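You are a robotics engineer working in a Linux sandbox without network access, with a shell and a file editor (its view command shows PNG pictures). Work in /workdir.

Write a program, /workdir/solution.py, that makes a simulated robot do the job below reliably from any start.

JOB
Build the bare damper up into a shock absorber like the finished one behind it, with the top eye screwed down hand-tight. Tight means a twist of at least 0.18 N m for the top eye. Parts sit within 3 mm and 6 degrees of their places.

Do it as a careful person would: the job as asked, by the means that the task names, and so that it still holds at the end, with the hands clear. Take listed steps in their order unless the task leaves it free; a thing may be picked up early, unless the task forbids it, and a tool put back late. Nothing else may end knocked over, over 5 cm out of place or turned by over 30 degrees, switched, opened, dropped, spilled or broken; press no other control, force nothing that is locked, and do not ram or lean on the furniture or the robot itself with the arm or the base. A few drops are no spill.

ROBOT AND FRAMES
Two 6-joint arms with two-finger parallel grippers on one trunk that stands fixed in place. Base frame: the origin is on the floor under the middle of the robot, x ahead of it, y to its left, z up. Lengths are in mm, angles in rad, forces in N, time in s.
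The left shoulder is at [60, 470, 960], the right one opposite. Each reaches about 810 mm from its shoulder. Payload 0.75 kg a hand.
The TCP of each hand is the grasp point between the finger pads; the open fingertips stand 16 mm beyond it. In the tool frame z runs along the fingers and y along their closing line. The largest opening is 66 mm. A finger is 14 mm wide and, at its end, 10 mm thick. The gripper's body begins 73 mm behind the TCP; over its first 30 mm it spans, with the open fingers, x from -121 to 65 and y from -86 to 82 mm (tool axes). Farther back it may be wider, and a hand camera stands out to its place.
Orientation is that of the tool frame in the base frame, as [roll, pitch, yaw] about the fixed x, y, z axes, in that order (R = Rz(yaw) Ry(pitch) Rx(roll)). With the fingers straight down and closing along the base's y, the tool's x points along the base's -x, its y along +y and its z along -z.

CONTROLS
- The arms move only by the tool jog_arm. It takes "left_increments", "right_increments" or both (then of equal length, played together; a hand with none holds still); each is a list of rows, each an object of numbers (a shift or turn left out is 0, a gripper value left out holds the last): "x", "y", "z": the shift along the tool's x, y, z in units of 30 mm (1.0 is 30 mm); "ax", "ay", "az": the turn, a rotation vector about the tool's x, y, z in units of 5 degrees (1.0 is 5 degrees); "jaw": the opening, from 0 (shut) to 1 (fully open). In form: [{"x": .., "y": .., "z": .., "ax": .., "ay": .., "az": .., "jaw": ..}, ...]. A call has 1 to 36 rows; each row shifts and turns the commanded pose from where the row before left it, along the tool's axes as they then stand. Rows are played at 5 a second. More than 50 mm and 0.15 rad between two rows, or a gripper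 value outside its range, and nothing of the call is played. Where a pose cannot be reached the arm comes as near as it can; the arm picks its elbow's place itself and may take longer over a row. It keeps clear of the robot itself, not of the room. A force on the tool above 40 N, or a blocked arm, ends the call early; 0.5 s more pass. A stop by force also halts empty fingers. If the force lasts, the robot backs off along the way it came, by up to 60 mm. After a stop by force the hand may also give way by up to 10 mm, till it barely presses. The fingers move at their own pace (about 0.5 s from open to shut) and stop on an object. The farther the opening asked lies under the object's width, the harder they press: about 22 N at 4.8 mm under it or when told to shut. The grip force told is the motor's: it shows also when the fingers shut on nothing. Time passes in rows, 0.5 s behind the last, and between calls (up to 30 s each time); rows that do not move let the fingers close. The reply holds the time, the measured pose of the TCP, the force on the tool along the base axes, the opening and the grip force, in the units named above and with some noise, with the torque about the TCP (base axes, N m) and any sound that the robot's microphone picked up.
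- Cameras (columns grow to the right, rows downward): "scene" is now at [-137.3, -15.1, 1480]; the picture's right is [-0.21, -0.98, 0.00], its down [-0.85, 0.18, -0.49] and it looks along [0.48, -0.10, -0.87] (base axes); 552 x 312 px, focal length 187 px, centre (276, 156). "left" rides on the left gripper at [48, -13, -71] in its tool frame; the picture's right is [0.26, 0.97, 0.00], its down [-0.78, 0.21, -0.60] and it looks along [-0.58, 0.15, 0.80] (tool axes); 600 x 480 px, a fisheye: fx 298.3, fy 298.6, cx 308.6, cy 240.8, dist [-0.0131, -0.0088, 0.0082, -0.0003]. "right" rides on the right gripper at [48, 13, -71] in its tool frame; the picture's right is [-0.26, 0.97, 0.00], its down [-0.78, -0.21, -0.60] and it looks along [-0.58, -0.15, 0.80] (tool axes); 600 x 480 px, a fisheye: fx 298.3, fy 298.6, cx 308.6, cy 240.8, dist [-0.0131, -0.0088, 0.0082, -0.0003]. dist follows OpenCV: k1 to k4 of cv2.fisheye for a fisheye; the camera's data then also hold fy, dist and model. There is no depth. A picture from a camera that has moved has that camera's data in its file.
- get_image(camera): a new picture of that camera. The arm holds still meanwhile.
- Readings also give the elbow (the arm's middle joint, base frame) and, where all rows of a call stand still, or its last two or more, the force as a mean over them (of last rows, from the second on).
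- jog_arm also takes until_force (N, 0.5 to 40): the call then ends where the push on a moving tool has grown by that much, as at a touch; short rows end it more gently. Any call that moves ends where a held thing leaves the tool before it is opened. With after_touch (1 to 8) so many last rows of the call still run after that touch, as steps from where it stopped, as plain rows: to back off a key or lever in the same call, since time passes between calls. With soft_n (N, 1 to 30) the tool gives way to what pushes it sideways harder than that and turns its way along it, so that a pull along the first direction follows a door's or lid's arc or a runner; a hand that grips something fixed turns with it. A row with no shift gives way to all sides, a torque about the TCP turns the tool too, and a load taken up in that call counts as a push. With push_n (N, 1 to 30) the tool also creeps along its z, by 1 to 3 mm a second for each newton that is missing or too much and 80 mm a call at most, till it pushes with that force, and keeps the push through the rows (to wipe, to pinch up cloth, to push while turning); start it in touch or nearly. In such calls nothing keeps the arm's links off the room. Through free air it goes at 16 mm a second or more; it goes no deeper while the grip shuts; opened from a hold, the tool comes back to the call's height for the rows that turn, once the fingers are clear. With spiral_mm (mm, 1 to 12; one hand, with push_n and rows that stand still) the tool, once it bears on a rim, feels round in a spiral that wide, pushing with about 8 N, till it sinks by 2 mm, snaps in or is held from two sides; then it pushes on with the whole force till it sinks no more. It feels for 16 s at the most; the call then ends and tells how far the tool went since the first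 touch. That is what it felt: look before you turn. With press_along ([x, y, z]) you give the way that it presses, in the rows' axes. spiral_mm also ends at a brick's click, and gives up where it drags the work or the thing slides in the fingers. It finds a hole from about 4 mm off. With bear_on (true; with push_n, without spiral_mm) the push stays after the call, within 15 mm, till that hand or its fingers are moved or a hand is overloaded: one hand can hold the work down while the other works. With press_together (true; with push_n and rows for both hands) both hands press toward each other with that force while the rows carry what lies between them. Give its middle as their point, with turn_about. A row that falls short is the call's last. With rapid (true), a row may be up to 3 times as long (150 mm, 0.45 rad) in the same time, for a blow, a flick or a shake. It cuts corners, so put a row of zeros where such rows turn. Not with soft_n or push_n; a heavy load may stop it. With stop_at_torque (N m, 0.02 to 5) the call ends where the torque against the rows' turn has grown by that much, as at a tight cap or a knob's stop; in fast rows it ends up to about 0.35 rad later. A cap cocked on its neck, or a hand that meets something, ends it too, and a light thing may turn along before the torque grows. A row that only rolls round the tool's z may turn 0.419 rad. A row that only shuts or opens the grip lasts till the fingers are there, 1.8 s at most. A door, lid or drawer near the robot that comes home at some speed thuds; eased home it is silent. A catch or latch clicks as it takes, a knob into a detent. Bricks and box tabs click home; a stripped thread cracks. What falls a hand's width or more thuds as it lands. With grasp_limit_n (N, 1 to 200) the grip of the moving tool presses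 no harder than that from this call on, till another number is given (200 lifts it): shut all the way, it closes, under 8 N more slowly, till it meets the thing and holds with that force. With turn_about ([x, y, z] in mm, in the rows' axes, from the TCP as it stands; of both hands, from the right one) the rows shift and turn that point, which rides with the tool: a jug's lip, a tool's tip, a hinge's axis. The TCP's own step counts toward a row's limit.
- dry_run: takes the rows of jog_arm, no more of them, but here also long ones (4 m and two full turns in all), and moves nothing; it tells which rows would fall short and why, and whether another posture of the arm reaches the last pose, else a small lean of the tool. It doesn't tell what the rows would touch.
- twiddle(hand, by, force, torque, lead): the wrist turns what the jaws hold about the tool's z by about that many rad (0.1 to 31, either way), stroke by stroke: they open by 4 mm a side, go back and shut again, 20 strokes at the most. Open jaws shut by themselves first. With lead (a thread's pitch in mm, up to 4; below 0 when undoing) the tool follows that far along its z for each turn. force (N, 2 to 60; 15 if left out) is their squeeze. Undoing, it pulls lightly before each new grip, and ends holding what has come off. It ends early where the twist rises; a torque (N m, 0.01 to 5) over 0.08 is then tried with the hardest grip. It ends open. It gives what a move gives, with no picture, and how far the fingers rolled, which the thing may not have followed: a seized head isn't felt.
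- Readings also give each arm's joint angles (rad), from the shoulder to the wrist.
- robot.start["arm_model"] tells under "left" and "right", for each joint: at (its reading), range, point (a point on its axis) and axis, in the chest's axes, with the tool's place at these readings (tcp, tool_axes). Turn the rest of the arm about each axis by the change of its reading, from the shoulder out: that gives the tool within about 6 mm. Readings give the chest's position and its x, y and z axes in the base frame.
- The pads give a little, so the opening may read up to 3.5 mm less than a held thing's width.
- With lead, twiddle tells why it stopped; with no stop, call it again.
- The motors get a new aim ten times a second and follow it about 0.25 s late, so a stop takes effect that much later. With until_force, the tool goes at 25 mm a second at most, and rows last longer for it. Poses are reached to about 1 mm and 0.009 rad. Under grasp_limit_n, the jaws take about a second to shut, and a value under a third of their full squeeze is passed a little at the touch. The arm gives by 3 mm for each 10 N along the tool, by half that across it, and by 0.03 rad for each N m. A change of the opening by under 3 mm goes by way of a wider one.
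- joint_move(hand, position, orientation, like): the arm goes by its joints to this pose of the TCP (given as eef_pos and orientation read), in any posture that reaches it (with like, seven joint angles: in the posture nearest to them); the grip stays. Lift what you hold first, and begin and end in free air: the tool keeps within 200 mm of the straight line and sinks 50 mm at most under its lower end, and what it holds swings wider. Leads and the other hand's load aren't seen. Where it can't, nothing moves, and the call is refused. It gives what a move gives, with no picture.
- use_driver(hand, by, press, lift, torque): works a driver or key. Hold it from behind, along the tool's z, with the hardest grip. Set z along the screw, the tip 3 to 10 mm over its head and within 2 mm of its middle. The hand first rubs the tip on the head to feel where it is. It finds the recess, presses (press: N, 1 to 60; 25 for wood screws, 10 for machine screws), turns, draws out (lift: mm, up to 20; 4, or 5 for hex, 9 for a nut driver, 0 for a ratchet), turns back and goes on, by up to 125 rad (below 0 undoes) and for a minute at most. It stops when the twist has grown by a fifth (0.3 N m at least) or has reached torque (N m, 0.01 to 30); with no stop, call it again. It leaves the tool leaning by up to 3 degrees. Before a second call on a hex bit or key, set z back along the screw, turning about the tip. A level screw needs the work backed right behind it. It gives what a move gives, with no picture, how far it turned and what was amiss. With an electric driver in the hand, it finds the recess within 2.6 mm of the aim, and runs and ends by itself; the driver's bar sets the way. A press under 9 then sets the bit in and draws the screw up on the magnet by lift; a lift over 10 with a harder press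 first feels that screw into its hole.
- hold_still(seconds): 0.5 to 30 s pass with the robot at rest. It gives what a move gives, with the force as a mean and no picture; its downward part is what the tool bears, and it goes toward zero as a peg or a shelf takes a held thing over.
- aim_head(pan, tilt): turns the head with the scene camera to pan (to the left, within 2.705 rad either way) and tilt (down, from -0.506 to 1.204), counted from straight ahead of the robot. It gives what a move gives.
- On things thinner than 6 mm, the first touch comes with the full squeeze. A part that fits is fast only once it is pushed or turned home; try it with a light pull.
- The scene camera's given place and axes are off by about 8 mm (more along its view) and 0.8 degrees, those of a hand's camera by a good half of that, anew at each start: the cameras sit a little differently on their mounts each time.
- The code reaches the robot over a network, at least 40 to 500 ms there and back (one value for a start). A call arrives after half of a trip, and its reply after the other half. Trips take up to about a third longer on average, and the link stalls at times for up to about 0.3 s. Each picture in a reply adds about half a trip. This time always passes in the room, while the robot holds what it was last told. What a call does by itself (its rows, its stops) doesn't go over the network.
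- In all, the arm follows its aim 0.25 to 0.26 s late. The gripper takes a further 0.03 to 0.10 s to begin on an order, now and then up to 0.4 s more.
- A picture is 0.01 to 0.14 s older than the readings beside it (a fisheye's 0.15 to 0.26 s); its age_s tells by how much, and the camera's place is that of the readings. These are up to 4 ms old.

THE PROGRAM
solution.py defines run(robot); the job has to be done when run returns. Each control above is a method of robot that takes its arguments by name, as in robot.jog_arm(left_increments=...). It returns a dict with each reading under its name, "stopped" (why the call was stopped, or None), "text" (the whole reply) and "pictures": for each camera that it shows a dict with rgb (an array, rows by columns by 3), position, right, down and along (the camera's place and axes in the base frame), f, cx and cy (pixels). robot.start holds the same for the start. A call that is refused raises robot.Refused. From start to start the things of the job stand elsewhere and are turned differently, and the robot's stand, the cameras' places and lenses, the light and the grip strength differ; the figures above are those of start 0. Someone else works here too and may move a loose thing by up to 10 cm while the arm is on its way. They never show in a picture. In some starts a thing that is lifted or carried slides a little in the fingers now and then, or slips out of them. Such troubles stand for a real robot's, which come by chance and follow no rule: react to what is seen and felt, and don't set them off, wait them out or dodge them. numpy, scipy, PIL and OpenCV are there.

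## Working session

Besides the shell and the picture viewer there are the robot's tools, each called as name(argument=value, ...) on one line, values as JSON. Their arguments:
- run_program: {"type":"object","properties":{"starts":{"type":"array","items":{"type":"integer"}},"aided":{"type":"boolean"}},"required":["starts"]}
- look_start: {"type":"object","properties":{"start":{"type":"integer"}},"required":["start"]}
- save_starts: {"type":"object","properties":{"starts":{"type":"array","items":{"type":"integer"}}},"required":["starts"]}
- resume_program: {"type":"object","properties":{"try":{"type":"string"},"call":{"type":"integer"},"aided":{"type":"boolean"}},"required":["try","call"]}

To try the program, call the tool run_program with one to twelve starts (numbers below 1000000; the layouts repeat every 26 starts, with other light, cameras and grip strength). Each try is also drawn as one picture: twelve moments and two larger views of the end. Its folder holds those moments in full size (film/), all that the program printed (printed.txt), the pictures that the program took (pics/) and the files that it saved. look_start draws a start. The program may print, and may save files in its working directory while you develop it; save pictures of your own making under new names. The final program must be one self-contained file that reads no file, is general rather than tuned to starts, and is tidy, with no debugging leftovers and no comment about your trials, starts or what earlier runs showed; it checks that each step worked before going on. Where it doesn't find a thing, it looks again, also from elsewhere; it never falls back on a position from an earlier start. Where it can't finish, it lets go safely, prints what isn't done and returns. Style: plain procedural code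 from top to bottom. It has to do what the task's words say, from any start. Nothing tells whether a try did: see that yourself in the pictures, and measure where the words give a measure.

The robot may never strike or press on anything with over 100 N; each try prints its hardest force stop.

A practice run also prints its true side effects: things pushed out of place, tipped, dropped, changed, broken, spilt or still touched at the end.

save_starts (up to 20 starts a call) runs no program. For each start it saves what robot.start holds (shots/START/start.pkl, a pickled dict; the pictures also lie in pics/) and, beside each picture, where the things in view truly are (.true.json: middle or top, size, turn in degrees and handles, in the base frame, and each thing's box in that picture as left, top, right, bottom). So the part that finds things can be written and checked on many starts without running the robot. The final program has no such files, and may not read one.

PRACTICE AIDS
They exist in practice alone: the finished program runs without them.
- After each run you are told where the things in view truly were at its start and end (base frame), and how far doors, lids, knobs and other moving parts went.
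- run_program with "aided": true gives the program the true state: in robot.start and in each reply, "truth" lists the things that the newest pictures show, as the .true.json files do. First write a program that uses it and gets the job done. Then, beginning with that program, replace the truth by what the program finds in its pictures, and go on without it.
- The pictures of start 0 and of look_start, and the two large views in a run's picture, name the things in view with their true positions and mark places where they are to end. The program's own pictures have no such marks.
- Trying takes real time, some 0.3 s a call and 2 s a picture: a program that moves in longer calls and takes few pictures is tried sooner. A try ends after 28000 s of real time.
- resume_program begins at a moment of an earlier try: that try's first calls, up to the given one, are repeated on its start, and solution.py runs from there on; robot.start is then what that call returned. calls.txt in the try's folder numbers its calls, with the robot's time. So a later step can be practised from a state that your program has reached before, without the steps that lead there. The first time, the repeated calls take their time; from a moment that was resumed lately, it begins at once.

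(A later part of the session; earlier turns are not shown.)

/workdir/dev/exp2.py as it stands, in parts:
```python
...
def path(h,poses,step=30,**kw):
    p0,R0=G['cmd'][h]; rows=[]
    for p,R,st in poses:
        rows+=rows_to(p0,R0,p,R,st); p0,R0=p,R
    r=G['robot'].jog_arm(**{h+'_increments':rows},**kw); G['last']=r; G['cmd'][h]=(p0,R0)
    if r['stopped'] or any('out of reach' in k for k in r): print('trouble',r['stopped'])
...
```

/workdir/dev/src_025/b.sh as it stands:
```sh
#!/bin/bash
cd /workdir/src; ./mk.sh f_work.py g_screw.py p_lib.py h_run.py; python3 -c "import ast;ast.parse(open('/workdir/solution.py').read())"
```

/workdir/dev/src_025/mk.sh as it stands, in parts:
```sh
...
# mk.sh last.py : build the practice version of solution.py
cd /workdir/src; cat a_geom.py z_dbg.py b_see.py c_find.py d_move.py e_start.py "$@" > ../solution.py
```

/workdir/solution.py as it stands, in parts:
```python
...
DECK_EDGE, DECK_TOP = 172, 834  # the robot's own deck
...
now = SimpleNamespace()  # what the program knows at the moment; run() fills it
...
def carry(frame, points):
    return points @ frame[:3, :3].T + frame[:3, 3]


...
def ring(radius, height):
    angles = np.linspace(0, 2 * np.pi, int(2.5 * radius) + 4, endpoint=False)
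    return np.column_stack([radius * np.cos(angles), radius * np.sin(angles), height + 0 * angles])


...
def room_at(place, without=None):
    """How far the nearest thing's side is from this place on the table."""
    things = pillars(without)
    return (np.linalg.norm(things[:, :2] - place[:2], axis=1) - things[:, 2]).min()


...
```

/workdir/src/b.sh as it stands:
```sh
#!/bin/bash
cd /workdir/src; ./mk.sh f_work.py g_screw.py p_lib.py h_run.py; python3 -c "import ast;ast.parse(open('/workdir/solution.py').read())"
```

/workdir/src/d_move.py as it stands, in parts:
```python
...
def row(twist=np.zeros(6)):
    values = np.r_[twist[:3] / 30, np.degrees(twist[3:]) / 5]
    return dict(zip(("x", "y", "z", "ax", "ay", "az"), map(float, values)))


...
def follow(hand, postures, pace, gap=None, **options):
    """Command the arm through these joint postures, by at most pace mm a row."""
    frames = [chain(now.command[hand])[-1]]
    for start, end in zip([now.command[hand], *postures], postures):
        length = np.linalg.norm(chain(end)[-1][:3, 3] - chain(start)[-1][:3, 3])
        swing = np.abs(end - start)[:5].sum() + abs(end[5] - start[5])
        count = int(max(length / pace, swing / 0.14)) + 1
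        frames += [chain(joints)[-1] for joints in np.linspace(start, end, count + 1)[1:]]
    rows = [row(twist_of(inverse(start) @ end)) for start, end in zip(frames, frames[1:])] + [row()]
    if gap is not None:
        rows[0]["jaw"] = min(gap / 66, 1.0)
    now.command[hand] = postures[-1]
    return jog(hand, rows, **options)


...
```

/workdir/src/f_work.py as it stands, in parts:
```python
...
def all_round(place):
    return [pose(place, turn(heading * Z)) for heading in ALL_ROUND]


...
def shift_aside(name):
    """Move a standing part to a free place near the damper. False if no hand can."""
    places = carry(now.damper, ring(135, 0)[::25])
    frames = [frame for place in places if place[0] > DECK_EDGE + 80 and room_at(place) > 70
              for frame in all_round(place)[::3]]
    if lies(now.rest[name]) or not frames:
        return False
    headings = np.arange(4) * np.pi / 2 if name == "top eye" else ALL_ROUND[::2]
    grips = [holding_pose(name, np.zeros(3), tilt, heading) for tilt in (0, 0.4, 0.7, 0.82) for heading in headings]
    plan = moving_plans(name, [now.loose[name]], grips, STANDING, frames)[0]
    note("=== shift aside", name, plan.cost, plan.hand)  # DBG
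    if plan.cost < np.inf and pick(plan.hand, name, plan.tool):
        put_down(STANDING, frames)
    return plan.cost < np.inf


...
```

View /tmp/m.png

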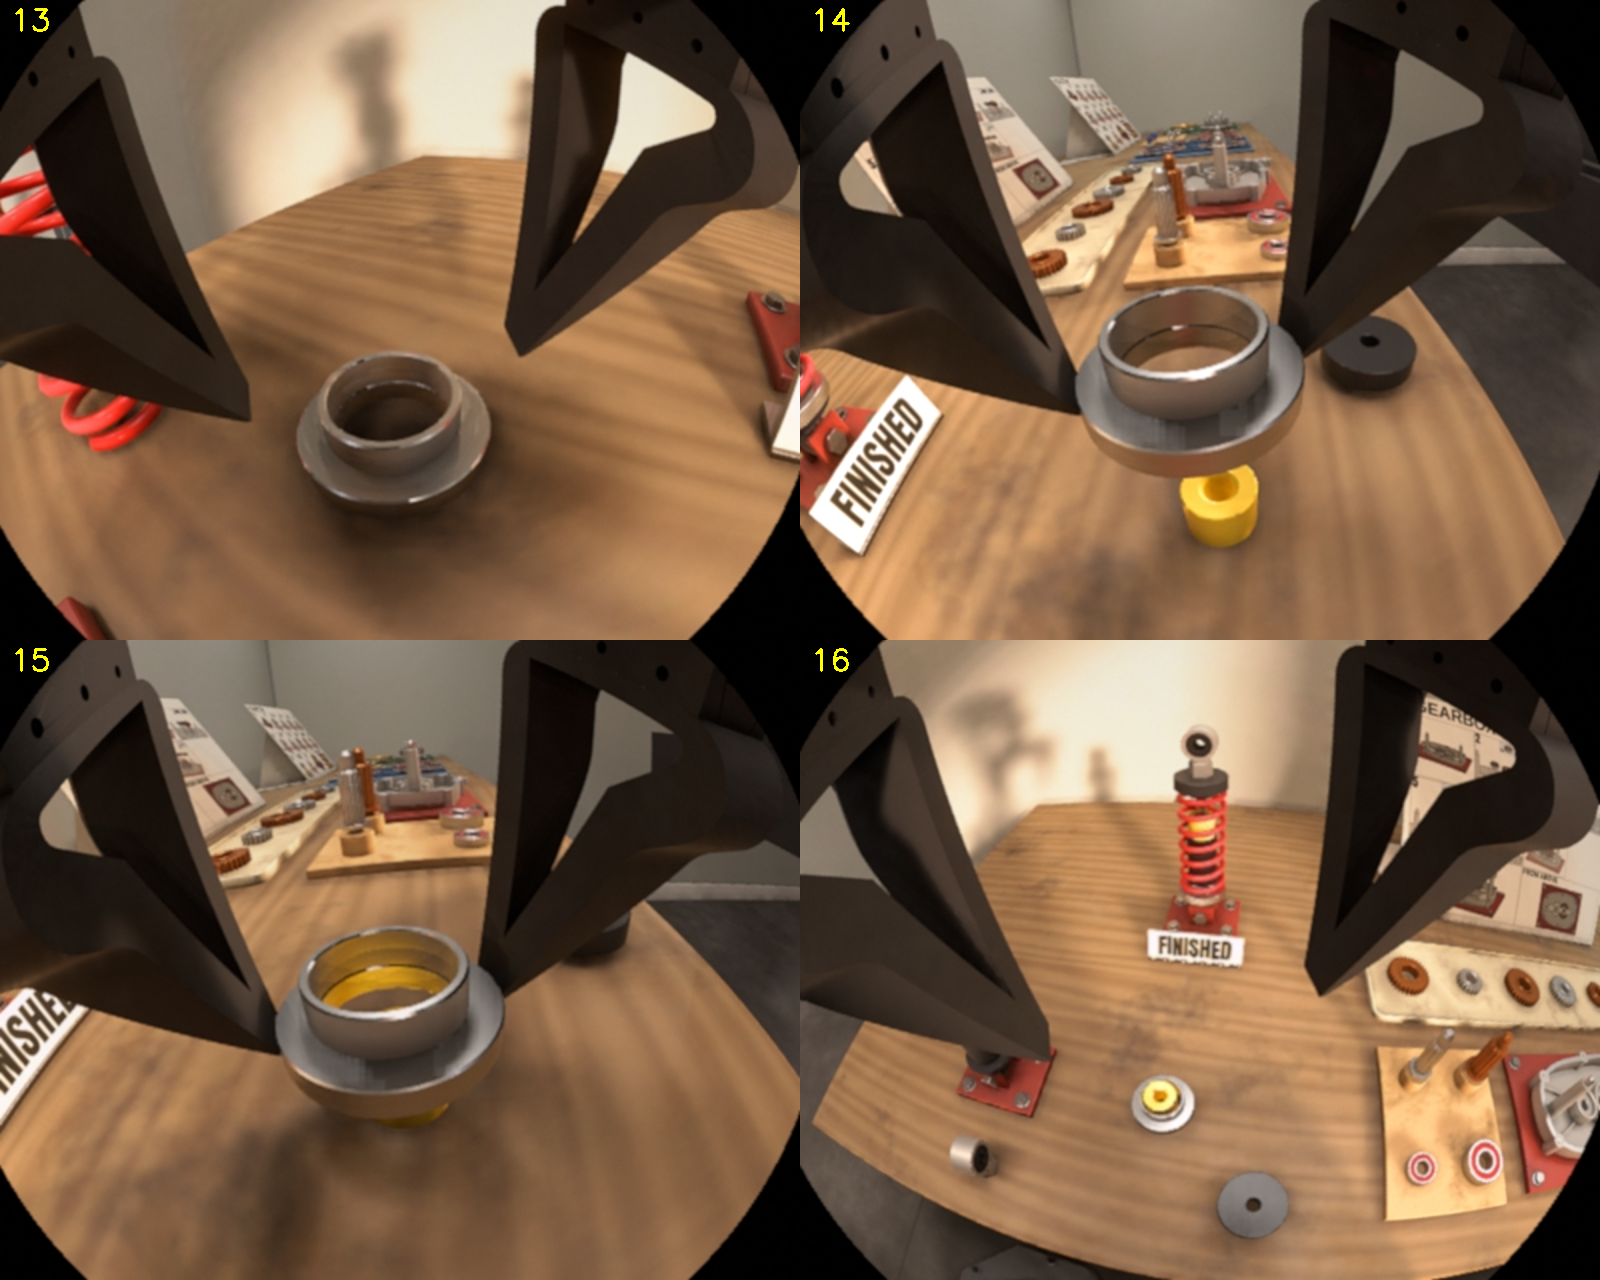

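```bash
cd /workdir/src; python3 - <<'E'
def sub(f,a,b):
    s=open(f).read(); assert s.count(a)==1,(f,a,s.count(a)); open(f,'w').write(s.replace(a,b))
sub('d_move.py','''    """Command the arm through these joint postures, by at most pace mm a row."""''','''    """Command the arm through these joint postures, by at most pace mm a row; near the end set the fingers to gap."""''')
sub('d_move.py','''        rows[0]["jaw"] = min(gap / 66, 1.0)''','''        rows[-4:][0]["jaw"] = min(gap / 66, 1.0)''')
sub('f_work.py','''    places = carry(now.damper, ring(135, 0)[::25])
    frames = [frame for place in places if place[0] > DECK_EDGE + 80 and room_at(place) > 70
              for frame in all_round(place)[::3]]
''','''    places = carry(now.damper, np.array([(x, y, 0) for x in (-40, 50, 140) for y in (-180, -115, -50, 50, 115, 170)]))
    frames = [frame for place in places if room_at(place) > 65 for frame in all_round(place)[::3]]
''')
E
cat > fin.py <<'E'
"""Build the final solution.py: no debugging lines."""
import re, ast
parts = "a_geom b_see c_find d_move e_start f_work g_screw h_run".split()
text = "".join(open(f"/workdir/src/{p}.py").read().rstrip("\n") + "\n\n\n" for p in parts)
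text = "\n".join(l for l in text.split("\n") if not l.rstrip().endswith("# DBG"))
text = re.sub(r"\n{4,}", "\n\n\n", text).rstrip("\n") + "\n"
tree = ast.parse(text)
open("/workdir/solution.py", "w").write(text)
names = [n.name for n in tree.body if isinstance(n, (ast.FunctionDef, ast.ClassDef))]
names += [t.id for n in tree.body if isinstance(n, ast.Assign) for tt in n.targets for t in ast.walk(tt) if isinstance(t, ast.Name)]
print("unused:", [n for n in names if len(re.findall(r"\b%s\b" % n, text)) < 2 and n != "run"])
print("long:", [(i + 1, len(l)) for i, l in enumerate(text.split("\n")) if len(l) > 120], "lines", text.count("\n"))
import builtins, symtable
top = symtable.symtable(text, "s", "exec"); known = {s.get_name() for s in top.get_symbols() if s.is_assigned() or s.is_imported() or s.is_namespace()} | set(dir(builtins))
def walk(t):
    for s in t.get_symbols():
        if s.is_global() and s.get_name() not in known: print("undefined", s.get_name(), "in", t.get_name())
    for c in t.get_children(): walk(c)
walk(top)
for f in ast.walk(tree):
    if isinstance(f, ast.FunctionDef):
        st = {n.id for n in ast.walk(f) if isinstance(n, ast.Name) and isinstance(n.ctx, ast.Store)} | {a.arg for a in f.args.args}
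        ld = {n.id for n in ast.walk(f) if isinstance(n, ast.Name) and isinstance(n.ctx, ast.Load)}
        if st - ld - {"_"}: print("unused local", f.name, st - ld - {"_"})
E
python3 fin.py; ./b.sh
```

```text
unused: []
long: [(455, 123), (587, 121), (677, 122)] lines 1526
unused local well_held {'hand'}
```

run_program(starts=[27,30,33,35,36,42,44,45,46,47,48,49], aided=true)

```text
start 27: the program ran to its end; ended at 694 s after 227 calls; force stops 0; side effects: none; picture: runs/028_start27/film.png
truly, at the start (base frame, mm): spring collar middle [306.0, 112.0, 739.0], turned 62.0 degrees; yellow bump stop middle [525.0, -43.0, 741.0], turned 157.0 degrees; red shock spring middle [531.0, 98.0, 787.0], turned 46.0 degrees; black spring cap middle [402.0, -145.0, 739.0], turned -100.0 degrees; top eye middle [309.0, -126.0, 754.0], turned -118.0 degrees
truly, at the end (base frame, mm): spring collar middle [380.0, -50.0, 783.0], turned -152.0 degrees; yellow bump stop middle [380.0, -50.0, 856.0], turned 164.0 degrees; red shock spring middle [380.0, -51.0, 839.0], turned 39.0 degrees; black spring cap middle [380.0, -50.0, 900.0], turned -21.0 degrees; top eye middle [380.0, -50.0, 933.0], turned -76.0 degrees; silver gear shaft middle [420.0, -415.0, 777.0], turned 90.0 degrees; brown gear shaft middle [420.0, -479.0, 777.0], turned 90.0 degrees; small red-sealed bearing middle [335.0, -415.0, 742.0], turned 90.0 degrees; large red-sealed bearing middle [335.0, -479.0, 744.0], turned 90.0 degrees; shaft block middle [375.0, -447.0, 742.0], turned -90.0 degrees; medium brown gear middle [545.0, -435.0, 740.0], turned -120.0 degrees
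the collar has left the fingers
the cap has left the fingers
the cap has left the fingers
The shock absorber is built and its top eye is tight.

start 30: the simulator could not run this start; take another

start 33: the program ran to its end; ended at 553 s after 189 calls; force stops 0; side effects: none; picture: runs/028_start33/film.png
truly, at the start (base frame, mm): spring collar middle [415.0, -23.0, 739.0], turned -84.0 degrees; yellow bump stop middle [509.0, -17.0, 741.0], turned 31.0 degrees; red shock spring middle [331.0, -225.0, 787.0], turned -141.0 degrees; black spring cap middle [328.0, -334.0, 739.0], turned 22.0 degrees; top eye middle [414.0, 50.0, 754.0], turned -130.0 degrees; silver gear shaft middle [370.0, -465.0, 777.0], turned 90.0 degrees; small red-sealed bearing middle [285.0, -465.0, 742.0], turned 90.0 degrees; brown gear shaft middle [370.0, -529.0, 777.0], turned 90.0 degrees; shaft block middle [325.0, -497.0, 742.0], turned -90.0 degrees; medium brown gear middle [495.0, -485.0, 740.0], turned -120.0 degrees; large red-sealed bearing middle [285.0, -529.0, 744.0], turned 90.0 degrees
truly, at the end (base frame, mm): spring collar middle [330.0, -100.0, 783.0], turned -101.0 degrees; yellow bump stop middle [330.0, -100.0, 856.0], turned 37.0 degrees; red shock spring middle [329.0, -101.0, 839.0], turned -139.0 degrees; black spring cap middle [330.0, -100.0, 900.0], turned 51.0 degrees; top eye middle [330.0, -100.0, 933.0], turned -157.0 degrees; silver gear shaft middle [370.0, -465.0, 777.0], turned 90.0 degrees; brown gear shaft middle [370.0, -529.0, 777.0], turned 90.0 degrees; small red-sealed bearing middle [285.0, -465.0, 742.0], turned 90.0 degrees; shaft block middle [325.0, -497.0, 742.0], turned -90.0 degrees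; large red-sealed bearing middle [285.0, -529.0, 744.0], turned 90.0 degrees; medium brown gear middle [495.0, -485.0, 740.0], turned -120.0 degrees; small silver gear middle [495.0, -570.0, 740.0], turned 70.0 degrees
The shock absorber is built and its top eye is tight.

start 35: the program ran to its end; ended at 510 s after 173 calls; force stops 0; side effects: none; picture: runs/028_start35/film.png
truly, at the start (base frame, mm): spring collar middle [379.0, -39.0, 739.0], turned 10.0 degrees; yellow bump stop middle [315.0, -272.0, 741.0], turned -69.0 degrees; red shock spring middle [462.0, -178.0, 787.0], turned 8.0 degrees; black spring cap middle [402.0, -275.0, 739.0], turned -138.0 degrees; top eye middle [573.0, -146.0, 754.0], turned -19.0 degrees; silver gear shaft middle [420.0, -515.0, 777.0], turned 90.0 degrees
truly, at the end (base frame, mm): spring collar middle [380.0, -150.0, 783.0], turned -13.0 degrees; yellow bump stop middle [380.0, -150.0, 856.0], turned -57.0 degrees; red shock spring middle [380.0, -150.0, 839.0], turned 27.0 degrees; black spring cap middle [380.0, -150.0, 900.0], turned -117.0 degrees; top eye middle [380.0, -150.0, 933.0], turned 13.0 degrees; silver gear shaft middle [420.0, -515.0, 777.0], turned 90.0 degrees; brown gear shaft middle [420.0, -579.0, 777.0], turned 90.0 degrees; small red-sealed bearing middle [335.0, -515.0, 742.0], turned 90.0 degrees; large red-sealed bearing middle [335.0, -579.0, 744.0], turned 90.0 degrees; shaft block middle [375.0, -547.0, 742.0], turned -90.0 degrees; medium brown gear middle [545.0, -535.0, 740.0], turned -120.0 degrees
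The shock absorber is built and its top eye is tight.

start 36: the program ran to its end; ended at 578 s after 206 calls; force stops 0; side effects: none; picture: runs/028_start36/film.png
truly, at the start (base frame, mm): spring collar middle [596.0, 116.0, 739.0], turned 11.0 degrees; yellow bump stop middle [494.0, -172.0, 741.0], turned -109.0 degrees; red shock spring middle [472.0, 72.0, 787.0], turned -57.0 degrees; black spring cap middle [316.0, 64.0, 739.0], turned -138.0 degrees; top eye middle [332.0, -72.0, 754.0], turned -108.0 degrees; silver gear shaft middle [420.0, -365.0, 777.0], turned 90.0 degrees; small red-sealed bearing middle [335.0, -365.0, 742.0], turned 90.0 degrees
truly, at the end (base frame, mm): spring collar middle [380.0, 0.0, 783.0], turned 12.0 degrees; yellow bump stop middle [380.0, 0.0, 856.0], turned -61.0 degrees; red shock spring middle [379.0, 1.0, 839.0], turned -73.0 degrees; black spring cap middle [380.0, 0.0, 900.0], turned 177.0 degrees; top eye middle [380.0, 0.0, 933.0], turned 175.0 degrees; brown gear shaft middle [420.0, -429.0, 777.0], turned 90.0 degrees; silver gear shaft middle [420.0, -365.0, 777.0], turned 90.0 degrees; large red-sealed bearing middle [335.0, -429.0, 744.0], turned 90.0 degrees; small red-sealed bearing middle [335.0, -365.0, 742.0], turned 90.0 degrees; shaft block middle [375.0, -397.0, 742.0], turned -90.0 degrees; medium brown gear middle [545.0, -385.0, 740.0], turned -120.0 degrees; small silver gear middle [545.0, -470.0, 740.0], turned 70.0 degrees
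the collar has left the fingers
the collar has left the fingers
The shock absorber is built and its top eye is tight.

start 42: the program ran to its end; ended at 583 s after 180 calls; force stops 0; side effects: none; picture: runs/028_start42/film.png
truly, at the start (base frame, mm): spring collar middle [408.0, -259.0, 739.0], turned -21.0 degrees; yellow bump stop middle [442.0, -92.0, 741.0], turned 54.0 degrees; red shock spring middle [406.0, -31.0, 787.0], turned -85.0 degrees; black spring cap middle [512.0, -190.0, 739.0], turned -133.0 degrees; top eye middle [600.0, -97.0, 754.0], turned 124.0 degrees
truly, at the end (base frame, mm): spring collar middle [331.0, -200.0, 783.0], turned -83.0 degrees; yellow bump stop middle [330.0, -200.0, 856.0], turned 1.0 degrees; red shock spring middle [331.0, -200.0, 839.0], turned -99.0 degrees; black spring cap middle [330.0, -200.0, 900.0], turned -117.0 degrees; top eye middle [330.0, -200.0, 933.0], turned 97.0 degrees; silver gear shaft middle [370.0, -565.0, 777.0], turned 90.0 degrees; small red-sealed bearing middle [285.0, -565.0, 742.0], turned 90.0 degrees; brown gear shaft middle [370.0, -629.0, 777.0], turned 90.0 degrees; shaft block middle [325.0, -597.0, 742.0], turned -90.0 degrees; large red-sealed bearing middle [285.0, -629.0, 744.0], turned 90.0 degrees; medium brown gear middle [495.0, -585.0, 740.0], turned -120.0 degrees
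The shock absorber is built and its top eye is tight.

start 44: the program ran to its end; ended at 748 s after 224 calls; force stops 0; side effects: none; picture: runs/028_start44/film.png
truly, at the start (base frame, mm): spring collar middle [352.0, -26.0, 739.0], turned 88.0 degrees; yellow bump stop middle [287.0, -193.0, 741.0], turned -117.0 degrees; red shock spring middle [456.0, 60.0, 787.0], turned -169.0 degrees; black spring cap middle [252.0, -89.0, 739.0], turned 30.0 degrees; top eye middle [329.0, 236.0, 754.0], turned -137.0 degrees; silver gear shaft middle [370.0, -315.0, 777.0], turned 90.0 degrees; small red-sealed bearing middle [285.0, -315.0, 742.0], turned 90.0 degrees; brown gear shaft middle [370.0, -379.0, 777.0], turned 90.0 degrees; shaft block middle [325.0, -347.0, 742.0], turned -90.0 degrees; large red-sealed bearing middle [285.0, -379.0, 744.0], turned 90.0 degrees
truly, at the end (base frame, mm): spring collar middle [330.0, 50.0, 783.0], turned 43.0 degrees; yellow bump stop middle [330.0, 50.0, 856.0], turned 25.0 degrees; red shock spring middle [331.0, 50.0, 839.0], turned 175.0 degrees; black spring cap middle [330.0, 50.0, 900.0], turned -109.0 degrees; top eye middle [330.0, 50.0, 933.0], turned 89.0 degrees; brown gear shaft middle [370.0, -379.0, 777.0], turned 90.0 degrees; silver gear shaft middle [370.0, -315.0, 777.0], turned 90.0 degrees; large red-sealed bearing middle [285.0, -379.0, 744.0], turned 90.0 degrees; shaft block middle [325.0, -347.0, 742.0], turned -90.0 degrees; small red-sealed bearing middle [285.0, -315.0, 742.0], turned 90.0 degrees; small silver gear middle [495.0, -420.0, 740.0], turned 70.0 degrees; large brown gear middle [495.0, -510.0, 740.0], turned -52.0 degrees; medium brown gear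 middle [495.0, -335.0, 740.0], turned -120.0 degrees; long gear tray middle [495.0, -555.0, 735.0], turned -90.0 degrees; large silver gear middle [495.0, -595.0, 740.0], turned -137.0 degrees
the cap has left the fingers
The shock absorber is built and its top eye is tight.

start 45: the simulator could not run this start; take another

start 46: the program ran to its end; ended at 588 s after 180 calls; force stops 0; side effects: none; picture: runs/028_start46/film.png
truly, at the start (base frame, mm): spring collar middle [254.0, -1.0, 739.0], turned 8.0 degrees; yellow bump stop middle [238.0, -95.0, 741.0], turned -58.0 degrees; red shock spring middle [488.0, -141.0, 787.0], turned -161.0 degrees; black spring cap middle [534.0, 53.0, 739.0], turned 114.0 degrees; top eye middle [364.0, 32.0, 754.0], turned -105.0 degrees
truly, at the end (base frame, mm): spring collar middle [330.0, -100.0, 783.0], turned 26.0 degrees; yellow bump stop middle [330.0, -100.0, 856.0], turned -151.0 degrees; red shock spring middle [330.0, -101.0, 839.0], turned -146.0 degrees; black spring cap middle [330.0, -100.0, 900.0], turned 73.0 degrees; top eye middle [330.0, -100.0, 933.0], turned -159.0 degrees; silver gear shaft middle [370.0, -465.0, 777.0], turned 90.0 degrees; brown gear shaft middle [370.0, -529.0, 777.0], turned 90.0 degrees; small red-sealed bearing middle [285.0, -465.0, 742.0], turned 90.0 degrees; shaft block middle [325.0, -497.0, 742.0], turned -90.0 degrees; large red-sealed bearing middle [285.0, -529.0, 744.0], turned 90.0 degrees; medium brown gear middle [495.0, -485.0, 740.0], turned -120.0 degrees; small silver gear middle [495.0, -570.0, 740.0], turned 70.0 degrees
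The shock absorber is built and its top eye is tight.

start 47: the program ran to its end; ended at 553 s after 187 calls; force stops 0; side effects: none; picture: runs/028_start47/film.png
truly, at the start (base frame, mm): spring collar middle [353.0, 41.0, 739.0], turned 175.0 degrees; yellow bump stop middle [364.0, -184.0, 741.0], turned -158.0 degrees; red shock spring middle [505.0, 23.0, 787.0], turned -150.0 degrees; black spring cap middle [359.0, -253.0, 739.0], turned 38.0 degrees; top eye middle [441.0, 50.0, 754.0], turned -80.0 degrees; silver gear shaft middle [470.0, -465.0, 777.0], turned 90.0 degrees; small red-sealed bearing middle [385.0, -465.0, 742.0], turned 90.0 degrees; shaft block middle [425.0, -497.0, 742.0], turned -90.0 degrees; brown gear shaft middle [470.0, -529.0, 777.0], turned 90.0 degrees
truly, at the end (base frame, mm): spring collar middle [430.0, -101.0, 783.0], turned 154.0 degrees; yellow bump stop middle [430.0, -100.0, 856.0], turned 149.0 degrees; red shock spring middle [430.0, -101.0, 839.0], turned -168.0 degrees; black spring cap middle [430.0, -100.0, 900.0], turned 43.0 degrees; top eye middle [430.0, -100.0, 933.0], turned -88.0 degrees; silver gear shaft middle [470.0, -465.0, 777.0], turned 90.0 degrees; small red-sealed bearing middle [385.0, -465.0, 742.0], turned 90.0 degrees; large red-sealed bearing middle [385.0, -529.0, 744.0], turned 90.0 degrees; brown gear shaft middle [470.0, -529.0, 777.0], turned 90.0 degrees; shaft block middle [425.0, -497.0, 742.0], turned -90.0 degrees
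The shock absorber is built and its top eye is tight.

start 48: the simulator could not run this start; take another

start 49: the program ran to its end; ended at 555 s after 177 calls; force stops 0; side effects: none; picture: runs/028_start49/film.png
truly, at the start (base frame, mm): spring collar middle [299.0, -243.0, 739.0], turned 16.0 degrees; yellow bump stop middle [371.0, -60.0, 741.0], turned 149.0 degrees; red shock spring middle [316.0, 26.0, 787.0], turned -73.0 degrees; black spring cap middle [395.0, -260.0, 739.0], turned 36.0 degrees; top eye middle [463.0, -230.0, 754.0], turned -125.0 degrees; silver gear shaft middle [370.0, -515.0, 777.0], turned 90.0 degrees; small red-sealed bearing middle [285.0, -515.0, 742.0], turned 90.0 degrees; brown gear shaft middle [370.0, -579.0, 777.0], turned 90.0 degrees; shaft block middle [325.0, -547.0, 742.0], turned -90.0 degrees
truly, at the end (base frame, mm): spring collar middle [330.0, -150.0, 783.0], turned 173.0 degrees; yellow bump stop middle [330.0, -150.0, 856.0], turned -80.0 degrees; red shock spring middle [331.0, -150.0, 839.0], turned -84.0 degrees; black spring cap middle [330.0, -150.0, 900.0], turned 50.0 degrees; top eye middle [330.0, -150.0, 933.0], turned -72.0 degrees; silver gear shaft middle [370.0, -515.0, 777.0], turned 90.0 degrees; brown gear shaft middle [370.0, -579.0, 777.0], turned 90.0 degrees; small red-sealed bearing middle [285.0, -515.0, 742.0], turned 90.0 degrees; shaft block middle [325.0, -547.0, 742.0], turned -90.0 degrees; large red-sealed bearing middle [285.0, -579.0, 744.0], turned 90.0 degrees; medium brown gear middle [495.0, -535.0, 740.0], turned -120.0 degrees; small silver gear middle [495.0, -620.0, 740.0], turned 70.0 degrees
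The shock absorber is built and its top eye is tight.
```

```bash
cd /workdir; f(){ sed -n "/$2/,/$3/p" runs/028_start$1/log.txt | grep -v -E "route|picture|candidate" | sed -E 's/ +/ /g; s/np.True_/T/; s/the commanded.*//' | cut -c1-130; }; echo "### 27"; f 27 "checkpoint collar" "checkpoint bump" | head -24;  f 27 "checkpoint cap" "checkpoint top" | head -70; echo "### 36"; f 36 "checkpoint collar" "checkpoint bump" | head -40
```

```text
### 27
 82.0 checkpoint collar call 24
 82.0 === plan collar 1.36 right 22.00 76.35
105.3 truth [('collar', [306.0, 112.0, 739.0], 62.0, 0)]
105.3 close look collar [ 0.92 -2.17 1.95 0. 0. -1.9 ] 0.71
109.7 truth [('collar', [306.0, 112.0, 739.0], 62.0, 0)]
109.7 close look collar [-0.59 -0.16 0.39 0. 0. -4.7 ] 0.58
116.1 gripped collar 49.60 33.40
118.6 jog right {} stopped in row 9 (right hand): the held thing left the tool; 
130.6 truth [('collar', [306.0, 109.0, 739.0], 63.0, 0)]
130.6 damper left 0.77 [ 3.64 -1.32 1.41 -0.16 -0.24 -0.02]
130.6 === plan collar 1.32 left 22.00 155.91
140.9 truth [('collar', [306.0, 109.0, 739.0], 63.0, 0)]
140.9 close look collar [ 1.22 -0.09 1.63 0. 0. 3.97] 0.79
144.4 truth [('collar', [306.0, 109.0, 739.0], 63.0, 0)]
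144.4 close look collar [-0.11 -0.26 1.08 0. 0. -3.42] 0.66
150.9 gripped collar 49.90 32.90
162.0 truth [('collar', [383.0, -51.0, 949.0], -148.0, 0)]
162.0 in hand collar [-0.01 -0.28 -1.23 0.18 -0.25 -0.04] [ 5.52 0.26 17.24] 0.67 50.00
162.0 damper left 0.78 [-1.12 0.91 -1.46 0.02 0.09 0.13]
166.9 truth [('collar', [378.0, -50.0, 868.0], -148.0, 1)]
166.9 in hand collar [ 0.16 0.02 0.05 0.06 -0.14 -0.02] [ 5.63 0.17 17.14] 0.61 50.00
166.9 damper left 0.75 [-0.22 -0.29 0.42 -0.26 -0.08 -0.21]
170.7 aimed [-2.25 0.66 -0. ]
175.8 aimed [-1.88 -1.1 -0. ]
332.6 checkpoint cap call 106
332.6 === plan cap 1.38 right 0.00 -96.12
353.0 truth [('cap', [402.0, -145.0, 739.0], -100.0, 0)]
353.0 close look cap [-1.22 -0.65 -0.38 0. 0. -0.27] 0.76
357.3 truth [('cap', [402.0, -145.0, 739.0], -100.0, 0)]
357.3 close look cap [-0.51 -0.24 -0.21 0. 0. 1.89] 0.74
363.1 gripped cap 50.30 33.20
365.9 jog right {} stopped in row 10 (right hand): the held thing left the tool; 
373.0 truth [('cap', [411.0, -150.0, 739.0], -99.0, 0)]
373.0 damper right 0.79 [-1.16 0.24 1.4 0.04 -0.15 0.26]
373.0 === plan cap 0.35 right 0.00 71.80
381.6 truth [('cap', [411.0, -150.0, 739.0], -99.0, 0)]
381.6 close look top eye [-0.4 1.06 -0.41 0. 0. -1.36] 0.62
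381.6 close look cap [-0.87 0.3 -1.08 0. 0. -1.73] 0.79
385.3 truth [('cap', [411.0, -150.0, 739.0], -99.0, 0)]
385.3 close look cap [-0.49 0.01 0.14 0. 0. 4.56] 0.76
391.3 gripped cap 49.90 33.70
393.8 jog right {} stopped in row 9 (right hand): the held thing left the tool; 
398.4 truth [('cap', [406.0, -153.0, 739.0], -101.0, 0)]
398.4 damper right 0.77 [-0.82 -0.69 0.69 -0.04 -0.04 0.21]
398.4 === plan cap 0.46 right 0.00 -23.81
405.9 truth [('cap', [406.0, -153.0, 739.0], -101.0, 0)]
405.9 close look cap [-0.13 -1.98 -0.61 0. 0. 1.11] 0.78
409.7 truth [('cap', [406.0, -153.0, 739.0], -101.0, 0)]
409.7 close look cap [-0.63 0.63 0.42 0. 0. 1.25] 0.76
416.2 gripped cap 49.50 33.10
423.6 truth [('cap', [382.0, -50.0, 953.0], -21.0, 1)]
423.6 in hand cap [ 1.05 -0.74 -3.34 -0.07 0.07 0.03] [ 2.76 -0.22 25.29] 0.78 49.50
423.6 damper right 0.63 [-1.08 -0.03 0.46 -0.19 0.12 0.02]
428.3 aimed [ 1.15 -0.78 -0. ]
432.2 aimed [-0.09 -0.63 -0. ]
432.2 aim foot [ -0.56 -0.3 193.44] tip [-0.15 0.05] F [16.14 -1.08 1.3 ]
440.0 wiggled foot [ -0.23 -0.27 188.76] tip [0.36 0.08] F [-3.44 0.42 -2.7 ]
440.0 truth [('cap', [380.0, -50.0, 923.0], -21.0, 1)]
440.0 in hand cap [-0.54 0.34 -5.1 0.65 0.82 0.01] [ 3.4 -0.21 30.38] 0.73 49.50
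440.0 seen foot [ -0.84 -0.2 183.66] tip [-0.67 0.3 ] F [-3.44 0.42 -2.7 ]
443.2 down foot [ 0.02 -0.05 163.34] tip [ 0.05 -0.15] F [ 4.44 -0.41 1.4 ]
452.7 truth [('cap', [380.0, -50.0, 900.0], -21.0, 0)]
452.7 damper right 0.62 [ 0.08 0.31 1.08 -0.21 0.08 0.08]
452.7 seat cap [ 0.64 -0.34 160.57 0.67 -0.44 0.52] 0.79
452.7 seat cap [ 0.33 -0.96 164.67 -10.35 9.41 -0.62] 0.43
452.7 checkpoint top eye call 150
### 36
 75.5 checkpoint collar call 23
 75.5 === plan collar 2.34 left 22.00 -12.05
 99.2 truth [('collar', [596.0, 116.0, 739.0], 11.0, 0)]
 99.2 close look collar [-3.52 -0.71 1.09 0. 0. -0.18] 0.74
102.9 truth [('collar', [596.0, 116.0, 739.0], 11.0, 0)]
102.9 close look collar [-1.22 -0.79 -0.45 0. 0. 1.22] 0.67
108.2 gripped collar 49.90 31.00
110.7 jog left {} stopped in row 10 (left hand): the held thing left the tool; 
115.1 truth [('collar', [592.0, 118.0, 739.0], 9.0, 0)]
115.1 damper left 0.83 [ 0.14 0.98 -0.16 -0.12 -0.23 -0.07]
115.1 === plan collar 1.67 left 22.00 -48.69
119.6 truth [('collar', [592.0, 118.0, 739.0], 9.0, 0)]
119.6 close look collar [-1.26 -0.5 1.48 0. 0. 0.51] 0.76
123.3 truth [('collar', [592.0, 118.0, 739.0], 9.0, 0)]
123.3 close look collar [-0.34 -0.87 1.12 0. 0. -0.92] 0.68
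129.0 gripped collar 49.80 31.20
131.5 jog left {} stopped in row 9 (left hand): the held thing left the tool; 
135.6 truth [('collar', [585.0, 118.0, 739.0], 11.0, 0)]
135.6 damper left 0.83 [-0.54 -1.55 0.88 -0.24 -0.13 -0.11]
135.6 === plan collar 2.11 left 22.00 -48.77
140.1 truth [('collar', [585.0, 118.0, 739.0], 11.0, 0)]
140.1 close look collar [-1.75 -0.41 0.73 0. 0. -1.17] 0.76
143.4 truth [('collar', [585.0, 118.0, 739.0], 11.0, 0)]
143.4 close look collar [ 0.13 0.04 0.62 0. 0. -0.35] 0.69
149.6 gripped collar 49.80 31.00
155.9 truth [('collar', [382.0, 1.0, 946.0], 4.0, 0)]
155.9 in hand collar [-0.11 0.29 -1.02 -0.55 0.01 0.01] [ 7.99 0.12 16.87] 0.63 49.80
155.9 damper left 0.80 [-1.55 1.12 -2.84 0.13 0.11 -0.02]
160.6 truth [('collar', [379.0, -1.0, 873.0], 7.0, 1)]
160.6 in hand collar [-0.77 1.2 0.67 -1.03 -1.47 -0.03] [ 9.04 0.39 15.73] 0.59 49.80
160.6 damper left 0.77 [-0.27 0.49 1.1 -0.14 -0.04 -0.3 ]
164.9 aimed [-0.61 -0.92 -0. ]
169.6 aimed [ 0.17 -0.95 0. ]
169.6 aim foot [ 0.88 -0.39 120.89] tip [0.06 0.13] F [1.03 0.27 3.2 ]
177.2 wiggled foot [ -0.98 -0.32 103.29] tip [0.2 0.04] F [0.22 0.33 2.3 ]
177.2 truth [('collar', [379.0, 0.0, 841.0], 6.0, 0)]
177.2 in hand collar [-0.13 -0.05 -0.26 0.44 0.37 0.02] [ 9.17 0.26 15.95] 0.59 49.80
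177.2 seen foot [ -1.02 -0.45 103.04] tip [-0.38 0.07] F [0.22 0.33 2.3 ]
186.9 truth [('collar', [380.0, 0.0, 783.0], 12.0, 0)]
186.9 damper left 0.81 [ 3.04 0.38 0.7 0.06 -0.46 -0.02]
```

```bash
cd /workdir; cat > dev/sum.py <<'E'
import re,sys,os
for r in sys.argv[1:]:
    if not os.path.exists(r+'/log.txt'): continue
    t=open(r+'/log.txt').read(); out=[]
    for name in ("collar","bump stop","spring","cap","top eye"):
        if 'checkpoint '+name not in t: continue
        seg=t.split('checkpoint '+name)[1].split('checkpoint')[0]
        p=re.findall(r'=== plan .*? ([\d.]+) (left|right) ([\d.]+)',seg) or [('0','-','0')]; w=re.findall(r'gripped .*? ([\d.]+) ',seg) or ['-']
        out.append('%s p%d c%.0f %s%d w%s a%d w%d f%d%s'%(name[:3],len(p),float(p[-1][0]),p[-1][1][0],float(p[-1][2]),w[-1][:2],seg.count('aimed'),seg.count('wiggled'),seg.count('felt'),' LOST'*seg.count('left the tool')+' THUD'*seg.count('thud')))
    s=t.split('checkpoint screw')[-1]; tw=re.findall(r'tighten \S+ (\S+) (\S+)',s)
    print(r.split('/')[-1][9:].ljust(4),' | '.join(out),'| strokes',s.count(' shut '),'tw',tw[-1:] , 'fr',s.count('friction'), set(re.findall(r'HEARD (.*)',t)) or '')
E
python3 dev/sum.py runs/028_*
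```

```text
27   col p2 c1 l22 w49 a3 w1 f0 LOST | bum p1 c2 r22 w24 a1 w1 f1 | spr p1 c2 l32 w48 a0 w0 f0 | cap p3 c0 r0 w49 a2 w1 f0 LOST LOST | top p1 c2 r22 w30 a1 w1 f0 | strokes 9 tw [('0.59', '0.08')] fr 1 
30   col p1 c2 r32 w49 a2 w1 f0 | bum p1 c0 r0 w24 a2 w1 f0 | spr p1 c0 r0 w48 a0 w0 f0 | cap p2 c0 r0 w49 a1 w2 f0 LOST | top p1 c0 r0 w21 a1 w2 f0 | strokes 3 tw [] fr 1 
33   col p1 c1 r12 w50 a2 w1 f0 | bum p1 c2 r22 w25 a1 w1 f0 | spr p2 c0 r0 w48 a0 w0 f1 | cap p1 c0 r0 w49 a1 w1 f0 | top p1 c1 r22 w20 a1 w2 f0 | strokes 9 tw [('0.52', '0.08')] fr 1 
35   col p1 c0 r0 w50 a1 w1 f0 | bum p1 c0 r0 w24 a1 w1 f0 | spr p1 c0 r0 w48 a0 w0 f0 | cap p1 c0 r0 w50 a1 w1 f0 | top p1 c2 r22 w20 a2 w1 f0 | strokes 9 tw [('0.56', '0.11')] fr 1 
36   col p3 c2 l22 w49 a2 w1 f0 LOST LOST | bum p1 c2 r22 w24 a2 w1 f0 | spr p1 c1 l22 w48 a0 w0 f0 | cap p1 c2 l32 w50 a1 w1 f0 | top p1 c7 l22 w29 a1 w1 f0 | strokes 9 tw [('0.61', '0.11')] fr 1 
42   col p2 c0 r0 w49 a1 w1 f0 | bum p1 c2 r22 w24 a1 w1 f0 | spr p1 c0 r12 w48 a0 w0 f0 | cap p1 c0 r0 w49 a1 w1 f0 | top p1 c2 r32 w29 a2 w1 f0 | strokes 9 tw [('0.61', '0.10')] fr 1 
44   col p1 c2 r32 w49 a4 w1 f0 | bum p2 c1 r22 w24 a2 w2 f1 | spr p1 c1 l12 w48 a0 w0 f0 | cap p2 c1 r22 w49 a2 w1 f0 LOST | top p1 c1 l0 w20 a1 w2 f0 | strokes 9 tw [('0.55', '0.11')] fr 1 
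45   col p1 c1 l0 w49 a1 w1 f0 | bum p1 c2 r32 w24 a2 w3 f0 | spr p1 c0 l0 w48 a0 w0 f0 | cap p1 c2 r32 w50 a2 w3 f0 | top p1 c3 l12 w29 a2 w2 f0 | strokes 4 tw [] fr 1 
46   col p1 c0 r0 w50 a1 w1 f0 | bum p1 c3 r12 w24 a1 w1 f0 | spr p1 c0 r0 w49 a0 w0 f0 | cap p1 c2 l32 w49 a2 w1 f0 | top p1 c1 r12 w20 a1 w1 f0 | strokes 9 tw [('0.55', '0.13')] fr 1 
47   col p1 c1 r12 w49 a1 w1 f0 | bum p1 c0 r0 w24 a1 w1 f0 | spr p2 c1 r12 w48 a0 w0 f0 | cap p1 c0 r0 w50 a1 w1 f0 | top p1 c3 l40 w20 a1 w2 f0 | strokes 9 tw [('0.51', '0.08')] fr 1 
48   col p1 c0 r0 w49 a2 w1 f0 | bum p2 c2 r22 w24 a1 w1 f0 | spr p1 c1 r12 w48 a0 w0 f0 | cap p1 c0 r0 w49 a1 w1 f0 | top p1 c5 r40 w29 a1 w1 f0 | strokes 9 tw [('0.54', '0.10')] fr 1 
49   col p1 c0 r0 w49 a2 w1 f0 | bum p1 c1 r0 w24 a1 w1 f0 | spr p1 c0 r12 w48 a0 w0 f0 | cap p1 c0 r0 w50 a2 w1 f0 | top p1 c2 r22 w29 a1 w1 f0 | strokes 9 tw [('0.54', '0.09')] fr 1 
```

```bash
cd /workdir/src && ls -la && python3 fin.py && wc -l ../solution.py
```

```text
total 160
drwxr-xr-x 2 agent agent  4096 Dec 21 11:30 .
drwxr-xr-x 8 agent agent  4096 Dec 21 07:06 ..
-rw-r--r-- 1 agent agent  4914 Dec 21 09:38 a_geom.py
-rwxr-xr-x 1 agent agent   148 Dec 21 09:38 b.sh
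-rw-r--r-- 1 agent agent 21114 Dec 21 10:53 b_see.py
-rw-r--r-- 1 agent agent  6724 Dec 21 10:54 c_find.py
-rw-r--r-- 1 agent agent 15026 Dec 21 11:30 d_move.py
-rw-r--r-- 1 agent agent  3441 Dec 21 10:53 e_start.py
-rw-r--r-- 1 agent agent 17032 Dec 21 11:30 f_work.py
-rw-r--r-- 1 agent agent  1650 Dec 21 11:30 fin.py
-rw-r--r-- 1 agent agent  4775 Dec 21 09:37 g_screw.py
-rw-r--r-- 1 agent agent  1007 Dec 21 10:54 h_run.py
-rwxr-xr-x 1 agent agent   174 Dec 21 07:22 mk.sh
-rw-r--r-- 1 agent agent  1666 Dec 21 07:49 p_eye.py
-rw-r--r-- 1 agent agent   556 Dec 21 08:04 p_eye2.py
-rw-r--r-- 1 agent agent  3205 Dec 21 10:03 p_eye3.py
-rw-r--r-- 1 agent agent  1450 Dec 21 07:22 p_grip.py
-rw-r--r-- 1 agent agent   905 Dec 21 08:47 p_ins.py
-rw-r--r-- 1 agent agent   359 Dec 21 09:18 p_lib.py
-rw-r--r-- 1 agent agent   848 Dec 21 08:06 p_mot.py
-rw-r--r-- 1 agent agent   376 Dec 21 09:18 p_run.py
-rw-r--r-- 1 agent agent  1137 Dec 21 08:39 p_scr.py
-rw-r--r-- 1 agent agent   577 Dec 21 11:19 p_sh.py
-rw-r--r-- 1 agent agent  2861 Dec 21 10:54 p_top.py
-rw-r--r-- 1 agent agent  2587 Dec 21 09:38 z_dbg.py
unused: []
long: [(455, 123), (587, 121), (677, 122)] lines 1526
unused local well_held {'hand'}
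1526 ../solution.py
```

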